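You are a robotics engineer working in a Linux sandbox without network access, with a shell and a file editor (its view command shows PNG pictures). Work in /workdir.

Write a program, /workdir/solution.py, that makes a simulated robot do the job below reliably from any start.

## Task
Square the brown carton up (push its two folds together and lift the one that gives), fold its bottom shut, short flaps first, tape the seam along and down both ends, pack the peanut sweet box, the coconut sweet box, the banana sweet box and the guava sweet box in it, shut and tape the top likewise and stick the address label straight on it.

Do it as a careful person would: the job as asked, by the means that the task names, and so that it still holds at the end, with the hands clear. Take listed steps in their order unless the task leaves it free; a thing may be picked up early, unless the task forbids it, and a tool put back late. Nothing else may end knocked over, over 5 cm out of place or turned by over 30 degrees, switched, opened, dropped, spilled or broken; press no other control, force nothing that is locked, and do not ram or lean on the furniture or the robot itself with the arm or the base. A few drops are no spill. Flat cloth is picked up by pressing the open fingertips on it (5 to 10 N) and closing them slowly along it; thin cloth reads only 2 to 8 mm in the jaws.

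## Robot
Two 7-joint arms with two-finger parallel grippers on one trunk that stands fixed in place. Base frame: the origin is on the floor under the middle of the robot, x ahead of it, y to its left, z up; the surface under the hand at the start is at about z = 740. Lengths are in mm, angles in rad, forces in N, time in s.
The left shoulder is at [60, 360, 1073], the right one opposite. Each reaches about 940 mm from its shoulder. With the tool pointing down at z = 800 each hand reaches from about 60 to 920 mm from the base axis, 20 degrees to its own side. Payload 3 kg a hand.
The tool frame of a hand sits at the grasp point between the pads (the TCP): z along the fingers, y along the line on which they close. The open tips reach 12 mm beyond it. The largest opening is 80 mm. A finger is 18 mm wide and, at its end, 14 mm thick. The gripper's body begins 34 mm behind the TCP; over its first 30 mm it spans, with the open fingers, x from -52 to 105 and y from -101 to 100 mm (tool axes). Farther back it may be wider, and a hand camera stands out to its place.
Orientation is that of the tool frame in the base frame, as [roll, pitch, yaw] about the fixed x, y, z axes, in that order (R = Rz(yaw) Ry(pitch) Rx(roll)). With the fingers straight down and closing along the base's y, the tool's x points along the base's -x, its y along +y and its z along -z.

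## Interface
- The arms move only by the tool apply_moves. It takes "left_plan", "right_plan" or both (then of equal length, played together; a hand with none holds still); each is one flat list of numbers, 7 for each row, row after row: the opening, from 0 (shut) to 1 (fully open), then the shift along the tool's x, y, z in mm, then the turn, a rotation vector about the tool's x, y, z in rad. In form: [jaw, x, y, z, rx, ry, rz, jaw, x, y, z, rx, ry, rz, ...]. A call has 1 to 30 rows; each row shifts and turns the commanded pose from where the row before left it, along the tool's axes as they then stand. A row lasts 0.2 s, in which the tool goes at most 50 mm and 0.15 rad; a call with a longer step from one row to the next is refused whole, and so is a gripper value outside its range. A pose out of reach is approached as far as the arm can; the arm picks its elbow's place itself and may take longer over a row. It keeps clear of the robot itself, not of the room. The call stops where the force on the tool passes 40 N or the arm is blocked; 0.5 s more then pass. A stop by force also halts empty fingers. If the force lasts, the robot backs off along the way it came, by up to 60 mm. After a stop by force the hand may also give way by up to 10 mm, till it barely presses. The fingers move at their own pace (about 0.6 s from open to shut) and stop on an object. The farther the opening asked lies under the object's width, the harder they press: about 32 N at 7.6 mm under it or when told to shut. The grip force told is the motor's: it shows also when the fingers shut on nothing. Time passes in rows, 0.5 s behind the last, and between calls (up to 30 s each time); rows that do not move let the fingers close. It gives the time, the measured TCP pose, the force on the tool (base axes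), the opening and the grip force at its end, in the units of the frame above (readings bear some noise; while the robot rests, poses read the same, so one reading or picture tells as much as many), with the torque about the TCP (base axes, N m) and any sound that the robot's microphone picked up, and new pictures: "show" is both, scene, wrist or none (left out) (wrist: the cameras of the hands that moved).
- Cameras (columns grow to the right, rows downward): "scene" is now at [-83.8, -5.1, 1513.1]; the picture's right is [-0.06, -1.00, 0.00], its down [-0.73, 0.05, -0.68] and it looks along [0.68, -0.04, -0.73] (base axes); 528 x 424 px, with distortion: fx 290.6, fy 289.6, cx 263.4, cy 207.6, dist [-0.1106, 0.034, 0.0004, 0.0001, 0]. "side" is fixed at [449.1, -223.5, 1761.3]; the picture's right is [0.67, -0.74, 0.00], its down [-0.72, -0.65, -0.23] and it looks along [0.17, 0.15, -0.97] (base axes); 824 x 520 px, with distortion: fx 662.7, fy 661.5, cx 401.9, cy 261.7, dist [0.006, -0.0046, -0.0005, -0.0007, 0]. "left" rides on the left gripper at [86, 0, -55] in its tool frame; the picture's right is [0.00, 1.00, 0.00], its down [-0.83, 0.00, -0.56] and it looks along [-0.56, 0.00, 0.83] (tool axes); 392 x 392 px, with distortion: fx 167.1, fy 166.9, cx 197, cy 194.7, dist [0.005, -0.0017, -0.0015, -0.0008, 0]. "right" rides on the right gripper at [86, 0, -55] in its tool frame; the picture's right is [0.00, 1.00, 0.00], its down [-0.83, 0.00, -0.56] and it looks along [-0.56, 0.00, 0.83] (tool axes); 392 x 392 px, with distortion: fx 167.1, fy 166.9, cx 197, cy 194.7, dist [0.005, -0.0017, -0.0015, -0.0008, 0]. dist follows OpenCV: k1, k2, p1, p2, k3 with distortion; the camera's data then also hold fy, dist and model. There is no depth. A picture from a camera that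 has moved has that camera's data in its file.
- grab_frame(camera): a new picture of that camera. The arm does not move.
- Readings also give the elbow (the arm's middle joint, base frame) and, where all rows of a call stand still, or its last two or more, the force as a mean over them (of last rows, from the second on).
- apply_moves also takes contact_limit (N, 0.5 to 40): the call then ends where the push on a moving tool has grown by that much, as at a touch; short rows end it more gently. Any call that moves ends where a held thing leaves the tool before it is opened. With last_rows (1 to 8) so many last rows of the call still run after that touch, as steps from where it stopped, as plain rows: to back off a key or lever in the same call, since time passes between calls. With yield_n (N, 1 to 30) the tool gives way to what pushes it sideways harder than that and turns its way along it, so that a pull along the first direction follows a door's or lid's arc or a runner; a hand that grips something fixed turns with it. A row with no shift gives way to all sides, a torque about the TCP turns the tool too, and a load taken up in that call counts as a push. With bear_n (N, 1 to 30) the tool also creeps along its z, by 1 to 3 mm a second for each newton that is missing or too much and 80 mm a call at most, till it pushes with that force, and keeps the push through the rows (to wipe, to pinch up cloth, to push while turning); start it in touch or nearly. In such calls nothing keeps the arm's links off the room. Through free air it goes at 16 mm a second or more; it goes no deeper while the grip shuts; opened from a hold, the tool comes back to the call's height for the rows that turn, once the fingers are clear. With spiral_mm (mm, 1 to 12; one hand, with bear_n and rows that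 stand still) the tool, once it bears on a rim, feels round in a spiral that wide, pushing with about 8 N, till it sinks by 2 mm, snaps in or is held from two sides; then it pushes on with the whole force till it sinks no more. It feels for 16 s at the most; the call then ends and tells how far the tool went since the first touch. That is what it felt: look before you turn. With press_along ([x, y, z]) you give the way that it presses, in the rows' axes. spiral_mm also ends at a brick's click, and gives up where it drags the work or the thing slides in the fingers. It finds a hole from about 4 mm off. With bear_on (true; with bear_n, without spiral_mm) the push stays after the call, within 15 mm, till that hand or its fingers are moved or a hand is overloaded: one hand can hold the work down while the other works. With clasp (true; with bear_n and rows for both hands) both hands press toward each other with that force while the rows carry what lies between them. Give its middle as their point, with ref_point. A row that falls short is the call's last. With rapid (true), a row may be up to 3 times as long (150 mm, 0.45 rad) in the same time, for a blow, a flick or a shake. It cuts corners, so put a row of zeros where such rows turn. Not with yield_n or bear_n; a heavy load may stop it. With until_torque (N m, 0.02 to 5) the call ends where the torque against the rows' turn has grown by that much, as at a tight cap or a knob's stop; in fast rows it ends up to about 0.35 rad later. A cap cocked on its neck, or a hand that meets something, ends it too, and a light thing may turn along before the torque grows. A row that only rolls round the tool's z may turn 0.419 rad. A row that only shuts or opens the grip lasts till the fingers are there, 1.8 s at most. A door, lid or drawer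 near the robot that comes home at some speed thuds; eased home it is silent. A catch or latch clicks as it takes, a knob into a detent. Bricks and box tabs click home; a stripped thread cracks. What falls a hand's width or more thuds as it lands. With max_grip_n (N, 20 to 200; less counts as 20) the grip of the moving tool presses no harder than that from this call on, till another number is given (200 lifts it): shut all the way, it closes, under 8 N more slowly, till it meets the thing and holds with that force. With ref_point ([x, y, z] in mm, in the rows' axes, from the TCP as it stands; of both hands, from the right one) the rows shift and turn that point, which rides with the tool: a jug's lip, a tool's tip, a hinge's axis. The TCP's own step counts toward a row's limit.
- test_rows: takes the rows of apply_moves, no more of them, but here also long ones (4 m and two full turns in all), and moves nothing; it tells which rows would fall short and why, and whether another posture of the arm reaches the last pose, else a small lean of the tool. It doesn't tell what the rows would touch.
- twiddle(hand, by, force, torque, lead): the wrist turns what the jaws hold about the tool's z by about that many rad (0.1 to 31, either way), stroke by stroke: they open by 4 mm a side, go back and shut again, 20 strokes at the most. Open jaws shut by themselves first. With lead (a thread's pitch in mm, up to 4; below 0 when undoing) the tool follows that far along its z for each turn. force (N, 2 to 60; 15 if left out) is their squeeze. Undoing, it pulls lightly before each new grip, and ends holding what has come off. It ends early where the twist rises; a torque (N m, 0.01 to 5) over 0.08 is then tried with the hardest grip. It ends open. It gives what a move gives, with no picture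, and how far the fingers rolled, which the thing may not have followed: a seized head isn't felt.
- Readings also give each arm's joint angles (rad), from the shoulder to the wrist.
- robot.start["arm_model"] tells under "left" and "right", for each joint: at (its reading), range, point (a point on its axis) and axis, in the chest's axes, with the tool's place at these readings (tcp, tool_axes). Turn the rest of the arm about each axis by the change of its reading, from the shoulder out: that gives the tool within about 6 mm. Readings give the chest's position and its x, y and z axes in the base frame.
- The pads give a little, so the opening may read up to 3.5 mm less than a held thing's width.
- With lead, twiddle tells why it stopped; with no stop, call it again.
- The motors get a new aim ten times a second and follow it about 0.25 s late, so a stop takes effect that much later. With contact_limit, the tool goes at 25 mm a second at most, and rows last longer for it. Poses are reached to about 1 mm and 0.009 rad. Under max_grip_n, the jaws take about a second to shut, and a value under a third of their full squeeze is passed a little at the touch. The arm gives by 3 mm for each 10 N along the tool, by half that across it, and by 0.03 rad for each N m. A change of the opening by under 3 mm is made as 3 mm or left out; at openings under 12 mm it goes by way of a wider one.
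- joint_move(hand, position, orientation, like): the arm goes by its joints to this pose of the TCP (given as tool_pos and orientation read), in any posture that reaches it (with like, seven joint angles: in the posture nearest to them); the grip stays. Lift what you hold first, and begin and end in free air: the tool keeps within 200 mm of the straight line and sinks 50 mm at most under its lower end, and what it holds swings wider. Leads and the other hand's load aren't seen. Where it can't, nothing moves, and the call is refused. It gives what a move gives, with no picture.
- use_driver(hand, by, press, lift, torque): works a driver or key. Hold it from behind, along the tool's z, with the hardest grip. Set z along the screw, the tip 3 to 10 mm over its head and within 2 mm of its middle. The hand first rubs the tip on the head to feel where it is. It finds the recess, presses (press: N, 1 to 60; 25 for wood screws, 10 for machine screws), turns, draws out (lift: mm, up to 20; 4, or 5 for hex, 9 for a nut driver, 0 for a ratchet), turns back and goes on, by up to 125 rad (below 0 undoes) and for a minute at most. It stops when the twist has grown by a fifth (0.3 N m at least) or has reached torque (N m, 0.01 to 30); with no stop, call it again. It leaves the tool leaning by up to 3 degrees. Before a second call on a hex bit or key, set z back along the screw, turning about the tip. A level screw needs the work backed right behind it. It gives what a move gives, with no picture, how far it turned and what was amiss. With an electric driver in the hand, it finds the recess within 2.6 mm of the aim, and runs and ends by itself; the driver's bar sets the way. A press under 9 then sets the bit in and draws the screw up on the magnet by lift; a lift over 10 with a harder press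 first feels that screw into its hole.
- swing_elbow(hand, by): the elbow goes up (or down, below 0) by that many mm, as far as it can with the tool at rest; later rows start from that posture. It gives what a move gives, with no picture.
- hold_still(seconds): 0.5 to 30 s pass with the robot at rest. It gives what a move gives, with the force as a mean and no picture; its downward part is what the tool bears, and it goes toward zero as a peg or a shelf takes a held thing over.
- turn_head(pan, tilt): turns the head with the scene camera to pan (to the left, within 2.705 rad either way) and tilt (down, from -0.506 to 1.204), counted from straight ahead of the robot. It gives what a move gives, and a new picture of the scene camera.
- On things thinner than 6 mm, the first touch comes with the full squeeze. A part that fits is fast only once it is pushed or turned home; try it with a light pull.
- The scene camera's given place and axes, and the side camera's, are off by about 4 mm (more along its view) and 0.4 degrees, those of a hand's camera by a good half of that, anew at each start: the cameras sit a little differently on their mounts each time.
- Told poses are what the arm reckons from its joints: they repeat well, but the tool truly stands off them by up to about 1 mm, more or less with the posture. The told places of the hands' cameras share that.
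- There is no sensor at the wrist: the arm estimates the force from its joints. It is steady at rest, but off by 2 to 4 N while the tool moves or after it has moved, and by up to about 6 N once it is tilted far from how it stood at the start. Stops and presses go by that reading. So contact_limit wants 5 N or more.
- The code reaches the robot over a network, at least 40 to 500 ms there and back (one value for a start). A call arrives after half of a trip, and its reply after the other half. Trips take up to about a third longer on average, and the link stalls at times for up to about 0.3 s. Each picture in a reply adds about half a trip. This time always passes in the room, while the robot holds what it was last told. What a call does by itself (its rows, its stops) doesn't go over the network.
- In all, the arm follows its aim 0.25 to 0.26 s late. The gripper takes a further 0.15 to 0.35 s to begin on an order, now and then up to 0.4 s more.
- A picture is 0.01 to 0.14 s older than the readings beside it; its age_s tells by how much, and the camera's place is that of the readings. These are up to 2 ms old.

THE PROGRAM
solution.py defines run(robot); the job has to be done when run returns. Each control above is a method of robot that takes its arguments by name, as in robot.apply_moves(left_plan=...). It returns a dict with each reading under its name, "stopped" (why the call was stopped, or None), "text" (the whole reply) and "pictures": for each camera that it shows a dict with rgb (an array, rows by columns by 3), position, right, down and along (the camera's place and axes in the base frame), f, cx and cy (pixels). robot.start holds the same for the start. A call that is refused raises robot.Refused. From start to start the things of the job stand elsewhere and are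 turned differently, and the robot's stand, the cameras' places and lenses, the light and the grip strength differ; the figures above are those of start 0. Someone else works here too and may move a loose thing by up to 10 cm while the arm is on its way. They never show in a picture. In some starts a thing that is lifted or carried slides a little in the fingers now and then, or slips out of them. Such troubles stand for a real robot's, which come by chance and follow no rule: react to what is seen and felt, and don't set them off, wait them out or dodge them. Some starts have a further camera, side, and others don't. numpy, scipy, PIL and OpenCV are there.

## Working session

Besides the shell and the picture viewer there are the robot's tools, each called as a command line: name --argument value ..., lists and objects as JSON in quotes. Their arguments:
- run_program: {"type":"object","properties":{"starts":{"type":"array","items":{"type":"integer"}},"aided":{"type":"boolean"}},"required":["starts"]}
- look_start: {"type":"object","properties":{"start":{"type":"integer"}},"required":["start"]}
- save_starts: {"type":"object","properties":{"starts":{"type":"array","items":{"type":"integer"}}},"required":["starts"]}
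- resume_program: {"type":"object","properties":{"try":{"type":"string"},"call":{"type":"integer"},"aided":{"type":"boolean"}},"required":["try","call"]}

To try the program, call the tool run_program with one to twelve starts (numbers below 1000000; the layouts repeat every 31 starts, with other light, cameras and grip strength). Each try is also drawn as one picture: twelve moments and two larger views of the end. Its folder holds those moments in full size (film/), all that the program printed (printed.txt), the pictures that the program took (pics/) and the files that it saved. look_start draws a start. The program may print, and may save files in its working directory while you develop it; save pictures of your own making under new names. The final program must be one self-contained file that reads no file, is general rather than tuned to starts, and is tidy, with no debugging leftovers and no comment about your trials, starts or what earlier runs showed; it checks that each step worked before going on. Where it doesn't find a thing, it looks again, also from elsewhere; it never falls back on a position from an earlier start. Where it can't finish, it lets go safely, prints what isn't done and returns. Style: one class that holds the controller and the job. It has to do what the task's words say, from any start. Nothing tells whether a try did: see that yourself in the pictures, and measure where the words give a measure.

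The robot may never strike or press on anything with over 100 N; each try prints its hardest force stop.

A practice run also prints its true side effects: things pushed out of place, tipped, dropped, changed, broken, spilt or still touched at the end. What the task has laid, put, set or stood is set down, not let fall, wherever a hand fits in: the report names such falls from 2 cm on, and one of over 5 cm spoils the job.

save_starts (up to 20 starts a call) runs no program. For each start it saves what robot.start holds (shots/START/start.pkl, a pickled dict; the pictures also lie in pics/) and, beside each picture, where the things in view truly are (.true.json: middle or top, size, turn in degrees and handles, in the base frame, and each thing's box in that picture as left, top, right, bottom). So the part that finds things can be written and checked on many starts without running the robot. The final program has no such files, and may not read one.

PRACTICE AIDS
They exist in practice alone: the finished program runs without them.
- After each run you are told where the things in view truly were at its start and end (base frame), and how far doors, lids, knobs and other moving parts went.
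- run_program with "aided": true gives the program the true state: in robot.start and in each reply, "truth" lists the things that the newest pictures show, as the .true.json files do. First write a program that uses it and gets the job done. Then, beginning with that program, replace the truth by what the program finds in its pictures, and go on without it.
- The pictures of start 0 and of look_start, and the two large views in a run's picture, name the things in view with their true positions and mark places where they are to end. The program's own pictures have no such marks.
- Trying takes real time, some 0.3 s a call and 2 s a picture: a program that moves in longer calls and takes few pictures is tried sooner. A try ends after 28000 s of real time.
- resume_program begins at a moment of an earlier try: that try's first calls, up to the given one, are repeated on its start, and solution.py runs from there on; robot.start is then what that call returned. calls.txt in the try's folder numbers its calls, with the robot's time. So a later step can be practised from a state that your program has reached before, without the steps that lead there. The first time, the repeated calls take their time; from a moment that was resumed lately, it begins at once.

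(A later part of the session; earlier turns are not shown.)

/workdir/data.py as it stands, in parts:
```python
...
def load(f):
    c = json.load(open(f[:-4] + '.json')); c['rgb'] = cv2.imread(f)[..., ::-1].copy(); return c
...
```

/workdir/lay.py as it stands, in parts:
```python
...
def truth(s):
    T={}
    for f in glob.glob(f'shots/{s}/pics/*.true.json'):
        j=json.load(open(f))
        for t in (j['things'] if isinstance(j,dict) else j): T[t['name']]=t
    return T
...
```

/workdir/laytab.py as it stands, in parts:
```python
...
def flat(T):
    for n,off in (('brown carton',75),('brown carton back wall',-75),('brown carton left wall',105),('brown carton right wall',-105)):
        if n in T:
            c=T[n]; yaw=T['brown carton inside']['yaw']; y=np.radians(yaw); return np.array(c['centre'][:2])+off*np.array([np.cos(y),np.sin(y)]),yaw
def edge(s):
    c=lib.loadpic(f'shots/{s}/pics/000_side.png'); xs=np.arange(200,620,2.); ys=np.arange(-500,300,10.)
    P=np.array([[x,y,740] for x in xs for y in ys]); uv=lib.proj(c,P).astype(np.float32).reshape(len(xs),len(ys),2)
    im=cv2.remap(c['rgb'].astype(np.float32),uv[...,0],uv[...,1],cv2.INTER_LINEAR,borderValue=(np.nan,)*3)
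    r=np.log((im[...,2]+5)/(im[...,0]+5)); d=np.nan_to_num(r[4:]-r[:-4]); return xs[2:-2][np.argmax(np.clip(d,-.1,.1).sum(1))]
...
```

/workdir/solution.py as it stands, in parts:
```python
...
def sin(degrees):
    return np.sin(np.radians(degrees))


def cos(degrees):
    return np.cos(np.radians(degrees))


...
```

```bash
cd /workdir; cat dev.py aid.py mock.py off.py data.py; cat exp/s1.py; cat last.sh
```

```text
import pickle, os, base64
np.set_printoptions(suppress=True, precision=2, linewidth=220)
CK = None
class Count:
    def __init__(s, r, n): s._r, s.n, s.start, s.Refused = r, n, r.start, r.Refused
    def __getattr__(s, k):
        f = getattr(s._r, k)
        def g(**kw):
            s.n += 1
            return f(**kw)
        return g
class Dev(CartonPacker):
    truth = {}
    def take(s, o):
        t = o.get('truth')
        if t:
            s.truth = dict(s.truth)
            for k in (t['things'] if isinstance(t, dict) else t): s.truth[k['name']] = k
        with open('log.txt', 'a') as f:
            f.write(f"{s.robot.n} t={o.get('t')} " + ' | '.join(f"{h[0]} {o.get(h + '_tool_pos')} F{o.get(h + '_contact_force')} g{o.get(h + '_finger_gap')} q{o.get(h + '_joint angles')}" for h in HANDS) + f" {o.get('heard') or ''} {o.get('stopped') or ''}\n")
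        return super().take(o)
    def true_carton(s, cams=('side', 'scene')):
        s.truth = {}
        for c in cams:
            s.picture(c)
            if sum(n.startswith('brown carton') for n in s.truth) >= 7: break
        t = {n[13:]: v for n, v in s.truth.items() if n.startswith('brown carton')}
        w = [v['now'] if 'back' not in n else 180 - v['now'] for n, v in t.items() if n.endswith('wall')]
        th = np.mean(w) if w else 90; e = vec(cos(th), 0, sin(th)); n = vec(-sin(th), 0, cos(th))
        mid = {'front': vec(0, 0, -1.75), 'back': 150 * e + vec(0, 0, 1.75), 'left': vec(-105, 0, 0) + 75 * e + 1.75 * n, 'right': vec(105, 0, 0) + 75 * e - 1.75 * n}
        A = []; B = []
        for k, v in t.items():
            p = k.split()
            if k == '': A.append(mid['front']); B.append(v['centre'])
            elif p[-1] == 'wall': A.append(mid[p[0]]); B.append(v['centre'])
            elif p[-1] == 'flap': A.append(mid[p[0]] + vec(0, (51 if p[0] in ('front', 'back') else 47) * (1 if p[1] == 'top' else -1), 0)); B.append(v['pivot'])
        if len(A) < 3: return None, th, ''
        A = np.array(A) - 75 * e; B = np.array(B, float)
        R = Rotation.align_vectors(B - B.mean(0), A - A.mean(0))[0].as_matrix(); c = B.mean(0) - R @ A.mean(0)
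        sh = lambda n: ''.join(w[0] if w not in ('back', 'bottom') else {'back': 'k', 'bottom': 'B'}[w] for w in n.split()[:2])
        return pose(c, np.c_[R[:, 0], -R[:, 2], R[:, 1]]), th, ' '.join(f"{sh(n)}={v['now']:.0f}" for n, v in sorted(t.items()) if n.endswith('flap'))
    def note(s, tag=''):
        if not s.truth and 'truth' not in s.robot.start: return None, 0
        K, th, fl = s.true_carton()
        where = f"c={np.round(K[:3, 3])} x={K[:3, 0]} z={K[:3, 2]}" if K is not None else '?'
        print(f" #{s.robot.n} t={s.reading['t']:.0f} {tag}: {where} th={th:.1f} {fl} Fl{s.force('left')} Fr{s.force('right')} {' '.join(s.heard[s.told:])}")
        s.told = len(s.heard)
        return K, th
    told = 0
    def checkpoint(s, name):
        d = {k: v for k, v in s.__dict__.items() if k not in ('robot', 'reading', 'ck', 'truth')}
        s.ck[name] = (s.robot.n, d)
        s.ck[name] = pickle.loads(pickle.dumps(s.ck[name]))
        pickle.dump(s.ck, open('ck.pkl', 'wb'))
    def play(s, steps):
        s.ck = {}
        for st in steps:
            name = st if isinstance(st, str) else st[0]
            s.checkpoint(name)
            print('STEP', name, 'call', s.robot.n, 't', round(s.reading['t']))
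            try:
                getattr(s, st)() if isinstance(st, str) else st[1](s)
            except Trouble as e:
                print('TROUBLE', e); s.note('trouble'); s.checkpoint('trouble')
                for h in HANDS: print(h, s.measured(h)[:3, 3], s.reading[h + '_joint angles'])
                return
        s.checkpoint('end')
def boot(robot):
    n, d = pickle.loads(base64.b64decode(CK)) if CK else (0, {})
    s = Dev(Count(robot, n)); s.__dict__.update(d); return s

def _find_carton(s, *a, **k):
    K, th = s.note('find')
    s.centre = K[:3, 3]
    a = K[:3, 0] if abs(K[2, 0]) < .7 else K[:3, 2]
    a = unit(vec(a[0], a[1], 0)); s.along = a * np.sign(a @ getattr(s, 'along', X)); s.theta = th
Dev.find_carton = _find_carton
def _things(s):
    s.truth = {}; s.picture('side'); s.picture('scene')
    for n, t in s.truth.items():
        k = n.split()[0] if 'sweet' in n else {'label feeder': 'feeder', 'red tape gun': 'gun'}.get(n)
        if k and t['foot_top_z'][0] < 742: s.things[k] = (pose(t['centre'], spin(UP, t['yaw'])), tuple(t['size']))
Dev.true_things = _things
def _find_sweet(s, name, *a, **k):
    s.true_things(); print(name, s.things[name][0][:3, 3], heading(s.things[name][0][:3, 0])); return s.things[name][0]
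Dev.find_sweet = _find_sweet
def sweets(s):
    s.truth = {}; s.picture('side'); s.picture('left')
    print('   ', [(n[:3], np.round(np.array(t['centre']) - s.centre * [1, 1, 0]).tolist(), t['yaw'], t.get('tilt')) for n, t in s.truth.items() if 'sweet' in n and np.linalg.norm(np.array(t['centre']) - s.centre) < 150])
Dev.sweets = sweets
def _find_gun(s, *a, **k):
    s.true_things(); return s.things['gun'][0] if 'gun' in s.things else s.gun
Dev.find_gun = _find_gun
def _gun_note(s, tag):
    s.truth = {}; s.picture('right'); t = s.truth.get('red tape gun')
    if not t: s.picture('side'); t = s.truth.get('red tape gun')
    if not t: return print(tag, 'gun unseen')
    G = np.linalg.inv(s.measured('right') @ np.linalg.inv(s.in_gun)); c, h = place(G, t['centre']), place(G, t['handles'][0])
    print('  gun', tag, 'centre', np.round(c, 1), 'handle', np.round(h, 1), 'droop %.1f' % np.degrees(np.arctan2(h[2] - c[2], c[0] - h[0])), s.force('right'), s.reading['right_joint angles'])
Dev.gun_note = _gun_note
def _find_label(s, *a, **k):
    s.true_things(); t = s.truth['address label']; return pose(t['centre'], spin(UP, t['yaw'] + 90))
Dev.find_label = _find_label
"""python3 mock.py [run call]: runs solution.py against a kinematic mock (no contact, no pictures)."""
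import sys, re, glob, os, pickle, numpy as np, runpy
from scipy.spatial.transform import Rotation as Rot
import kin, lib
class Mock:
    class Refused(Exception): pass
    def __init__(s, q=None, verbose=True):
        s.q = q or {'left': np.array([0, -.5, 0, 2.6, 0, 1.05, 0.]), 'right': np.array([-.3, -.5, 0, 2.6, 0, 1.05, -.3])}
        s.T = {h: kin.ARM[h].fk(s.q[h])[0] for h in s.q}; s.j = {h: 1. for h in s.q}; s.t = 0; s.start = s.reply(); s.start['arm_model'] = kin.O['arm_model']; s.bad = []; s.verbose = verbose
    def reply(s):
        o = {'t': s.t, 'stopped': None, 'text': '', 'pictures': {k: None for k in ('left', 'right', 'scene', 'side')}}
        for h in s.q:
            o.update({h + '_tool_pos': s.T[h][:3, 3].tolist(), h + '_orientation': Rot.from_matrix(s.T[h][:3, :3]).as_euler('xyz').tolist(), h + '_contact_force': [0, 0, 0],
                      h + '_finger_gap': s.j[h] * 80, h + '_grip_force': 0, h + '_joint angles': np.round(s.q[h], 2).tolist()})
        return o
    def test_rows(s, **k): return {'text': 'ok'}
    def apply_moves(s, **k):
        for h in s.q:
            if h + '_plan' in k:
                rows = np.reshape(k[h + '_plan'], (-1, 7)); assert len(rows) <= 30; worst = 0
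                for r in rows:
                    assert np.linalg.norm(r[1:4]) <= 50 and np.linalg.norm(r[4:]) <= .15 and 0 <= r[0] <= 1
                    s.T[h] = s.T[h] @ lib.pose(r[1:4], lib.Rv(r[4:])); s.j[h] = r[0]
                    s.q[h], n = kin.ARM[h].ik(s.T[h], s.q[h])
                    if n > worst: worst, at = n, (s.T[h][:3, 3].round(), s.q[h].round(2))
                if worst > .01:
                    f = sys._getframe(); names = []
                    while f: names.append(f.f_code.co_name); f = f.f_back
                    s.bad.append((h, names[3] if names[2] == 'move' else names[2], worst))
                    if s.verbose: print('   IK', h, names[2:5], round(worst, 3), *at)
        s.t += len(rows) * .2 + .6; return s.reply()
    def hold_still(s, seconds): s.t += seconds; return s.reply()
    def joint_move(s, hand, position, orientation, like=None):
        s.T[hand] = lib.pose(position, Rot.from_euler('xyz', orientation).as_matrix()); s.q[hand] = kin.ARM[hand].ik(s.T[hand], like)[0]; return s.reply()
    def grab_frame(s, camera): return s.reply()
    def turn_head(s, **k): return s.reply()
if __name__ == '__main__':
    src = os.path.abspath('solution.py'); os.makedirs('/tmp/mock', exist_ok=True); os.chdir('/tmp/mock')
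    g = runpy.run_path(src); D = g['Dev']
    for n in ('note', 'gun_note', 'find_carton', 'true_things', 'sweets', 'feel_roller'): setattr(D, n, lambda *a, **k: None)
    g['run'](Mock())
"""offline access to the perception: exec(open('off.py').read())"""
import glob, json, re, sys, time
exec(''.join(open(f).read() for f in sorted(glob.glob('/workdir/src/*.py'))))
np.set_printoptions(suppress=True, precision=1, linewidth=200)
import data, kin
class Off(CartonPacker):
    def __init__(s):
        s.reading = {}; s.hand_points = np.vstack([lattice(*p) for p in HAND_PARTS]); s.greys = {}; s.edge = 500.; s.things = {}; s.mounts = {h: np.zeros(3) for h in HANDS}
    def picture(s, cam): return s.pic
    def see(s, cam, pic, frames=None, gaps=None, elbows=None):
        s.pic = pic
        for h in HANDS:
            T = (frames or {}).get(h, pose((380, 560 * SIDE[h], 1100), tool()))
            if h == cam:
                R = vec(pic['right'], pic['down'], pic['along']).T @ vec((0, 1, 0), (-.826, 0, -.563), (-.563, 0, .826)); T = pose(pic['position'] - R @ vec(86, 0, -55), R)
            s.reading.update({h + '_tool_pos': T[:3, 3], h + '_orientation': Rotation.from_matrix(T[:3, :3]).as_euler('xyz'), h + '_finger_gap': (gaps or {}).get(h, 80), h + '_elbow': (elbows or {}).get(h, (0, 420 * SIDE[h], 1400))})
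        v = s.view(cam); v.pic = pic; return v
def show(v, shapes=(), k=2, ev=None):
    p = v.pic; lens = vec((p['f'], 0, p['cx']), (0, p['fy'], p['cy']), (0, 0, 1))
    im = cv2.undistort(p['rgb'], lens, vec(*p['dist']))[..., ::-1] if ev is None else np.uint8(np.dstack([(evidence(v, ev) + 1) * 110] * 3))
    im = cv2.resize(np.uint8(im * (0.6 + 0.4 * v.seen[..., None])), None, fx=k, fy=k, interpolation=cv2.INTER_CUBIC)
    for sh in shapes:
        for part in sh: cv2.polylines(im, [cv2.convexHull(np.int32((project(v, part)[0] + .5) * k * 16 - 8))], True, (0, 255, 0), 1, cv2.LINE_AA, 4)
    return im
import glob, json, cv2, numpy as np
def load(f):
    c = json.load(open(f[:-4] + '.json')); c['rgb'] = cv2.imread(f)[..., ::-1].copy(); return c
def survey_sets(run='079'):
    for d in sorted(glob.glob(f'/workdir/runs/{run}_*'), key=lambda d: int(d.split('start')[1])):
        yield int(d.split('start')[1]), json.load(open(d + '/truth.json')), [(f.split('_')[-1][:-4], load(f)) for f in sorted(glob.glob(d + '/pics/*.png')) if '/000_' not in f]

def run(robot):
    s = boot(robot); import json; T = {}
    def shot(c):
        s.truth = {}; s.picture(c); T.update(s.truth)
    s.move(**{h: [shift(s.target[h], max(0, 1080 - s.target[h][2, 3]) * UP), pose((380, 560 * SIDE[h], 1100), tool())] for h in HANDS})
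    s.take(robot.turn_head(pan=-0.15, tilt=0.8)); T.update(s.truth)
    s.move(left=pose((640, 150, 1050), tool(0, -10)), right=pose((680, -560, 1050), tool(0, -10)))
    shot('left'); shot('right')
    s.move(left=pose((700, 330, 1050), tool(0, 5)), right=pose((680, -260, 1070), tool(0, 0)))
    shot('left'); shot('right')
    json.dump(T, open('truth.json', 'w'))
#!/bin/bash
# last.sh cams... : montage of the last picture of each camera of the latest run
d=$(ls -d runs/* | tail -1); f=""
for c in "$@"; do f="$f $(ls $d/pics/*_$c.png | tail -1)"; done
python3 - $f <<'P'
import sys
from PIL import Image
ims=[Image.open(f).convert('RGB') for f in sys.argv[1:]]
h=520; ims=[i.resize((int(i.width*h/i.height),h),Image.LANCZOS) for i in ims]
M=Image.new('RGB',(sum(i.width for i in ims),h)); x=0
for i in ims: M.paste(i,(x,0)); x+=i.width
M.save('v/m.png')
P
```

```bash
cd /workdir; cat laytab.py lay.py; cat exp/e31.py
```

```text
import json,glob,numpy as np,cv2,lib
from lay import truth
def flat(T):
    for n,off in (('brown carton',75),('brown carton back wall',-75),('brown carton left wall',105),('brown carton right wall',-105)):
        if n in T:
            c=T[n]; yaw=T['brown carton inside']['yaw']; y=np.radians(yaw); return np.array(c['centre'][:2])+off*np.array([np.cos(y),np.sin(y)]),yaw
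def edge(s):
    c=lib.loadpic(f'shots/{s}/pics/000_side.png'); xs=np.arange(200,620,2.); ys=np.arange(-500,300,10.)
    P=np.array([[x,y,740] for x in xs for y in ys]); uv=lib.proj(c,P).astype(np.float32).reshape(len(xs),len(ys),2)
    im=cv2.remap(c['rgb'].astype(np.float32),uv[...,0],uv[...,1],cv2.INTER_LINEAR,borderValue=(np.nan,)*3)
    r=np.log((im[...,2]+5)/(im[...,0]+5)); d=np.nan_to_num(r[4:]-r[:-4]); return xs[2:-2][np.argmax(np.clip(d,-.1,.1).sum(1))]
if __name__=='__main__':
  for s in range(31):
    T=truth(s); m,yaw=flat(T)
    g=lambda n:(f"{T[n]['centre'][0]:.0f},{T[n]['centre'][1]:.0f},{T[n].get('yaw',0):.0f}" if n in T else '-').ljust(14)
    print(str(s).ljust(2),f"edge {edge(s):.0f} flat {m[0]:.0f},{m[1]:.0f},{yaw:.0f}".ljust(30),'feed',g('label feeder'),'gun',g('red tape gun'),'post',g('leaflet'))
import json,glob,numpy as np
def truth(s):
    T={}
    for f in glob.glob(f'shots/{s}/pics/*.true.json'):
        j=json.load(open(f))
        for t in (j['things'] if isinstance(j,dict) else j): T[t['name']]=t
    return T
if __name__=='__main__':
    T=truth(22)
    for n,t in T.items(): print(n,{k:v for k,v in t.items() if k not in('name','box')})
    for s in range(31):
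        T=truth(s); o=[]
        for k,n in (('C','brown carton'),('G','red tape gun'),('L','address label'),('P','leaflet'),('pe','peanut sweet box'),('co','coconut sweet box'),('ba','banana sweet box'),('gu','guava sweet box')):
            t=T.get(n); o.append(f"{k}({t['centre'][0]:.0f},{t['centre'][1]:.0f},{t.get('yaw',0):.0f})" if t else k+'?')
        print(s,' '.join(o))

def run(robot):
    s=Base(robot); q=dict(quiet=True)
    K,th=fit_truth(s,tag='start'); c=K[:3,3]; ex=K[:3,0]; ez=K[:3,2]; up=V(0,0,1)
    pitch,psi=D(22),D(-25)
    f=np.cos(pitch)*ez-np.sin(pitch)*up; e=-ex
    G=pose(c-51*ez+76.5*up-66*f,aim(np.cos(psi)*f+np.sin(psi)*e,np.sin(psi)*f-np.cos(psi)*e))
    s.go(left=pose([480,250,1020],tdir(-30,0)),right=(shift(G,-28*ez+V(0,0,45)),1))
    s.go(right=[shift(G,-28*ez),G],step=20)
    s.grip(right=0); fit_truth(s,tag='pinched')
    lift=lambda t:np.interp(t,[0,15,45,70,90],[0,45,75,75,68])
    path=lambda t:shift(about(G,c,e*D(t)),0,0,lift(t))
    s.go(right=[path(t) for t in(5,10,15,30,45)],step=15,turn=.07); fit_truth(s,tag=45)
    s.go(right=[path(t) for t in(60,75,84)],step=15,turn=.07); K,th=fit_truth(s,tag=84)
```

View /workdir/start0/pics/000_side.png

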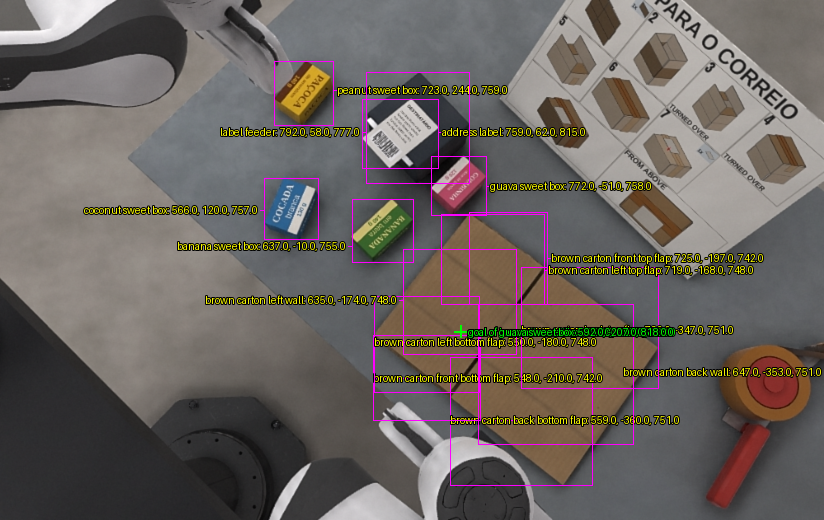

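```bash
cd /workdir; cat > /tmp/lt.py <<'E'
import sys; sys.path.insert(0,'/workdir')
from laytab import *
import pickle
L={}
for s in range(31):
    T=truth(s); m,yaw=flat(T)
    d={'edge':edge(s),'flat':(m[0],m[1],yaw)}
    for k,n in (('feeder','label feeder'),('label','address label'),('gun','red tape gun'),('poster','leaflet'),('peanut','peanut sweet box'),('coconut','coconut sweet box'),('banana','banana sweet box'),('guava','guava sweet box')):
        if n in T: d[k]=(*T[n]['centre'][:2],T[n].get('yaw',0))
    L[s]=d
    print(str(s).ljust(2),int(d['edge']),' '.join(f"{k[:2]} "+(','.join('%.0f'%v for v in d[k]) if k in d else '-').ljust(13) for k in ('flat','feeder','gun','peanut','coconut','banana','guava')), int(d['poster'][0]) if 'poster' in d else '')
pickle.dump(L,open('/workdir/layouts.pkl','wb'))
E
python3 /tmp/lt.py; cat kin.py | head -40
```

```text
0  456 fl 642,-279,-86  fe 792,58,-97    gu -             pe 723,244,-174  co 566,120,22    ba 637,-10,176   gu 772,-51,178   
1  500 fl 689,-233,-179 fe -             gu -             pe 590,-40,-87   co 552,102,-16   ba 721,-27,-173  gu 662,116,82    
2  494 fl 657,-252,-99  fe -             gu 714,-566,10   pe 563,56,-23    co 578,203,140   ba 695,19,-178   gu 686,258,-164  
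3  502 fl 642,-303,-79  fe -             gu 768,-648,15   pe 624,-1,-76    co 586,144,135   ba 730,-8,66     gu 714,176,56    
4  452 fl 652,-146,-94  fe -             gu -             pe 536,143,34    co 554,292,-70   ba 714,113,81    gu 832,276,-102  
5  446 fl 672,-310,-109 fe 688,-34,-76   gu -             pe 513,-55,126   co 555,179,104   ba 702,153,-32   gu 544,74,-177   
6  558 fl 737,-217,-108 fe 810,278,-83   gu -             pe 636,150,90    co 626,294,125   ba 717,56,-163   gu 863,96,143    
7  396 fl 591,-286,-78  fe 704,215,-90   gu -             pe 474,63,102    co 479,277,117   ba 601,61,102    gu 695,53,74     
8  500 fl 675,-362,-92  fe 863,-8,-72    gu -             pe 570,-19,47    co 646,164,131   ba 696,-33,70    gu 710,59,0      
9  554 fl 706,-231,-102 fe -             gu 864,-450,5    pe 641,124,-42   co 639,281,-62   ba 756,76,-40    gu 764,301,107   
10 398 fl 600,-130,-90  fe 746,210,-90   gu -             pe 486,112,107   co 496,220,22    ba 610,207,148   gu 670,340,112   
11 452 fl 684,-186,-76  fe 807,238,-77   gu -             pe 595,267,-167  co 634,351,177   ba 606,167,145   gu 540,44,-111   
12 452 fl 642,-242,-85  fe 832,81,-107   gu -             pe 545,148,-172  co 524,258,-81   ba 571,35,36     gu 604,304,97    
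13 442 fl 681,-286,-80  fe 780,21,-72    gu -             pe 534,-74,-76   co 662,155,-173  ba 542,63,11     gu 646,-16,105   
14 500 fl 704,-345,-84  fe 851,6,-79     gu -             pe 549,-95,-65   co 561,35,-75    ba 715,-70,-129  gu 676,130,1     
15 446 fl 597,-371,-69  fe 840,-14,-100  gu -             pe 542,-43,-22   co 500,133,7     ba 695,-42,-99   gu 657,65,-172   
16 452 fl 621,-352,-57  fe 854,-88,-62   gu -             pe 530,-75,4     co 583,214,8     ba 673,-6,-75    gu 744,109,111   
17 498 fl 700,-280,-90  fe 846,60,-90    gu -             pe 586,-20,-135  co 555,154,-177  ba 702,-22,-149  gu 708,204,-72   
18 496 fl 656,-302,-99  fe 846,60,-90    gu -             pe 759,198,-154  co 548,120,-39   ba 626,13,144    gu 549,215,-170  
19 500 fl 729,-267,-88  fe 795,40,-97    gu -             pe 595,27,65     co 565,163,-75   ba 680,24,-88    gu 692,195,-98   
20 452 fl 689,-395,-98  fe -             gu -             pe 642,-98,-86   co 558,207,64    ba 528,-105,-70  gu 612,55,163    
21 406 fl 631,-345,-25  fe 799,61,-61    gu -             pe 594,-37,121   co 498,162,-109  ba 452,-155,-73  gu 656,189,141   
22 396 fl 556,-180,-90  fe 746,110,-90   gu 614,-566,10   pe 448,73,-55    co 478,246,-126  ba 556,143,-169  gu 770,1,15      
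23 496 fl 741,-271,-73  fe -             gu -             pe 564,-46,-106  co 621,314,111   ba 640,90,-68    gu 780,295,87    
24 252 fl 481,-151,20   fe 657,116,-83   gu 485,-483,24   pe 352,32,-167   co 306,219,-173  ba 416,143,15    gu 424,241,-140  
25 400 fl 529,-261,-103 fe 748,177,-90   gu -             pe 512,31,-92    co 480,176,-54   ba 606,58,172    gu 610,164,178   
26 238 fl 395,-323,-101 fe 665,-18,-72   gu -             pe 334,4,135     co 362,251,3     ba 500,-29,-153  gu 402,109,1     
27 502 fl 743,-335,-64  fe 902,-38,-90   gu -             pe 545,35,92     co 653,146,175   ba 684,-66,116   gu 698,55,149    
28 498 fl 700,-130,-90  fe -             gu -             pe 581,97,94     co 579,263,178   ba 742,343,-61   gu 583,342,164   
29 550 fl 713,-202,-97  fe -             gu -             pe 707,198,-20   co 628,317,163   ba 682,67,-69    gu 856,315,123   
30 398 fl 584,-340,-59  fe 725,12,-122   gu 603,-632,7    pe 582,-19,9     co 535,253,151   ba 570,78,63     gu 674,186,50    
exec(open('/workdir/lib.py').read())
O=pickle.load(open('/workdir/shots/22/start.pkl','rb')); ARM={h:Arm(O['arm_model'][h],O) for h in H}
def bfk(a,Q):
    N=len(Q); R=np.tile(np.eye(3),(N,1,1)); t=np.zeros((N,3)); P=np.zeros((N,7,3)); A=np.zeros((N,7,3))
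    for i in range(7):
        P[:,i]=R@a.P[i]+t; A[:,i]=R@a.A[i]; d=(Q[:,i]-a.q0[i])[:,None,None]
        R=R@(np.eye(3)+np.sin(d)*a.K[i]+(1-np.cos(d))*a.K2[i]); t=P[:,i]-R@a.P[i]
    return R@a.T[:3,:3],R@a.T[:3,3]+t,P,A
def bik(a,T,Q,it=30,gain=.1):
    mid=(a.lo+a.hi)/2; half=(a.hi-a.lo)/2
    for k in range(it):
        R,t,P,A=bfk(a,Q)
        e=np.c_[(T[:3,3]-t)/300,Rot.from_matrix(T[:3,:3]@R.transpose(0,2,1)).as_rotvec()]; n=np.linalg.norm(e,axis=1)
        if k==it-1: break
        J=np.concatenate([np.cross(A,t[:,None]-P)/300,A],2).transpose(0,2,1)
        Ji=J.transpose(0,2,1)@np.linalg.inv(J@J.transpose(0,2,1)+1e-3*np.eye(6))
        g=-gain*((Q-mid)/half)**7*(k<it-3)
        Q=np.clip(Q+(Ji@(e*np.minimum(1,.4/np.maximum(n,1e-9))[:,None])[...,None])[...,0]+((np.eye(7)-Ji@J)@g[...,None])[...,0],a.lo,a.hi)
    return Q,n,P
def families(h,way,i0,N=300,top=4):
    a=ARM[h]; rng=np.random.default_rng(0)
    Q,n,P=bik(a,way[i0],rng.uniform(a.lo,a.hi,(N,7)),50,.01); Q=Q[n<1e-3]
    if not len(Q): return []
    res={i0:Q}; sc=np.full(len(Q),9.); low=np.full(len(Q),9999.)
    for rg in(range(i0+1,len(way)),range(i0-1,-1,-1)):
        q=Q; prev=way[i0]
        for i in rg:
            for T in dense([prev,way[i]],40,.15):
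                q,n,P=bik(a,T,q,6,.25)
                m=np.minimum(q-a.lo,a.hi-q).min(1)-n*20; low=np.minimum(low,np.minimum(P[:,3,2]-80,P[:,5,2]-80))
                body=np.min([np.hypot(*(P[:,3]*u+P[:,5]*(1-u))[:,:2].T) for u in(0,.5,1)],0)
                sc=np.minimum(sc,np.minimum(m,np.minimum((low-770)/100,(body-230)/100)))
            res[i]=q; prev=way[i]
    out=[]
    for k in np.argsort(-sc):
        if all(np.abs(res[i0][k]-o[2][i0])[[4,6]].max()>1.2 for o in out): out.append((sc[k],low[k],{i:res[i][k] for i in res}))
        if len(out)==top: break
    return out
```

```bash
cd /workdir; cat > /tmp/lt2.py <<'E'
import pickle,json,glob,numpy as np
L=pickle.load(open('/workdir/layouts.pkl','rb'))
for d in glob.glob('/workdir/runs/079_*'):
    s=int(d.split('start')[1]); T=json.load(open(d+'/truth.json'))
    for k,n in (('feeder','label feeder'),('label','address label'),('gun','red tape gun'),('poster','leaflet')):
        if n in T: L[s][k]=(*T[n]['centre'][:2],T[n].get('yaw',0))
for s,d in L.items():
    f=d['flat']
    if 'feeder' not in d: d['feeder']=(d['edge']+350,f[1]+340,-90); d['guess']=1
    if 'gun' not in d: d['gun']=(d['edge']+240,f[1]-345,10)
    y=np.radians(d['feeder'][2]+90); d['label']=(d['feeder'][0]-33*np.cos(y),d['feeder'][1]-33*np.sin(y),d['feeder'][2]+90)
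    d['poster']=d['poster'][0] if 'poster' in d else d['edge']+600
    print(s,d['edge'],np.round(np.array(d['gun'][:2])-f[:2]),d['poster']-d['edge'],d.get('guess',''),end=' | ')
pickle.dump(L,open('/workdir/layouts.pkl','wb'))
E
python3 /tmp/lt2.py; grep -n "def ik" -A16 lib.py; head -c 1500 runs/079_start0*/printed.txt 2>/dev/null; ls runs | tail -14
```

```text
0 456.0 [  54. -345.] 600.0  | 1 500.0 [  25. -433.] 600.0  | 2 494.0 [  57. -314.] 600.0 1 | 3 502.0 [ 126. -345.] 600.0 1 | 4 452.0 [  40. -345.] 600.0 1 | 5 446.0 [  31. -357.] 542.0  | 6 558.0 [  46. -325.] 600.0  | 7 396.0 [  45. -345.] 600.0  | 8 500.0 [  65. -345.] 600.0  | 9 554.0 [ 158. -219.] 600.0  | 10 398.0 [  38. -345.] 600.0  | 11 452.0 [   8. -345.] 600.0  | 12 452.0 [  50. -345.] 600.0  | 13 442.0 [  90. -403.] 547.0  | 14 500.0 [  36. -345.] 600.0  | 15 446.0 [  89. -345.] 600.0  | 16 452.0 [ 135. -276.] 602.0  | 17 498.0 [  38. -345.] 600.0  | 18 496.0 [  80. -345.] 600.0  | 19 500.0 [  11. -345.] 600.0  | 20 452.0 [ -19. -274.] 587.0  | 21 406.0 [  -7. -285.] 590.0  | 22 396.0 [  58. -386.] 600.0  | 23 496.0 [  -5. -345.] 600.0 1 | 24 252.0 [   4. -332.] 599.0  | 25 400.0 [ 111. -345.] 600.0  | 26 238.0 [ 147. -271.] 604.0  | 27 502.0 [  -1. -345.] 600.0  | 28 498.0 [  14. -336.] 600.0  | 29 550.0 [  77. -345.] 600.0 1 | 30 398.0 [  19. -292.] 526.0  | 123:    def ik(s,T,q,it=40):
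124-        q=np.array(q,float); mid=(s.lo+s.hi)/2; half=(s.hi-s.lo)/2
125-        for k in range(it):
126-            F,P,A=s.fk(q)
127-            e=np.r_[(T[:3,3]-F[:3,3])/300,cv2.Rodrigues(T[:3,:3]@F[:3,:3].T)[0].ravel()]
128-            n=np.linalg.norm(e)
129-            if n<5e-4 and k>1: break
130-            J=np.r_[np.cross(A,F[:3,3]-P).T/300,A.T]
131-            Ji=J.T@np.linalg.inv(J@J.T+1e-3*np.eye(6))
132-            u=(q-mid)/half; g=-0.1*u**9
133-            q=np.clip(q+Ji@(e*min(1,0.3/max(n,1e-9)))+(np.eye(7)-Ji@J)@g*(k<8),s.lo+.02,s.hi-.02)
134-        return q,n
135-    def balls(s,q):
136-        F,P,A=s.fk(q); z=F[:3,2]; w=P[5]; t=F[:3,3]
137-        return np.array([[*P[3],75],[*(P[3]+w)/2,70],[*w,60],[*(w+60*A[5]),50],[*(w-60*A[5]),50],[*(t-207*z),52],[*(t-250*z),50],[*(t-150*z),47]])
138-    def lowest(s,q):
139-        b=s.balls(q); return (b[:,2]-b[:,3]).min()
077_start22
078_start22
079_start1
079_start13
079_start16
079_start20
079_start21
079_start24
079_start26
079_start28
079_start30
079_start5
079_start6
079_start9
```

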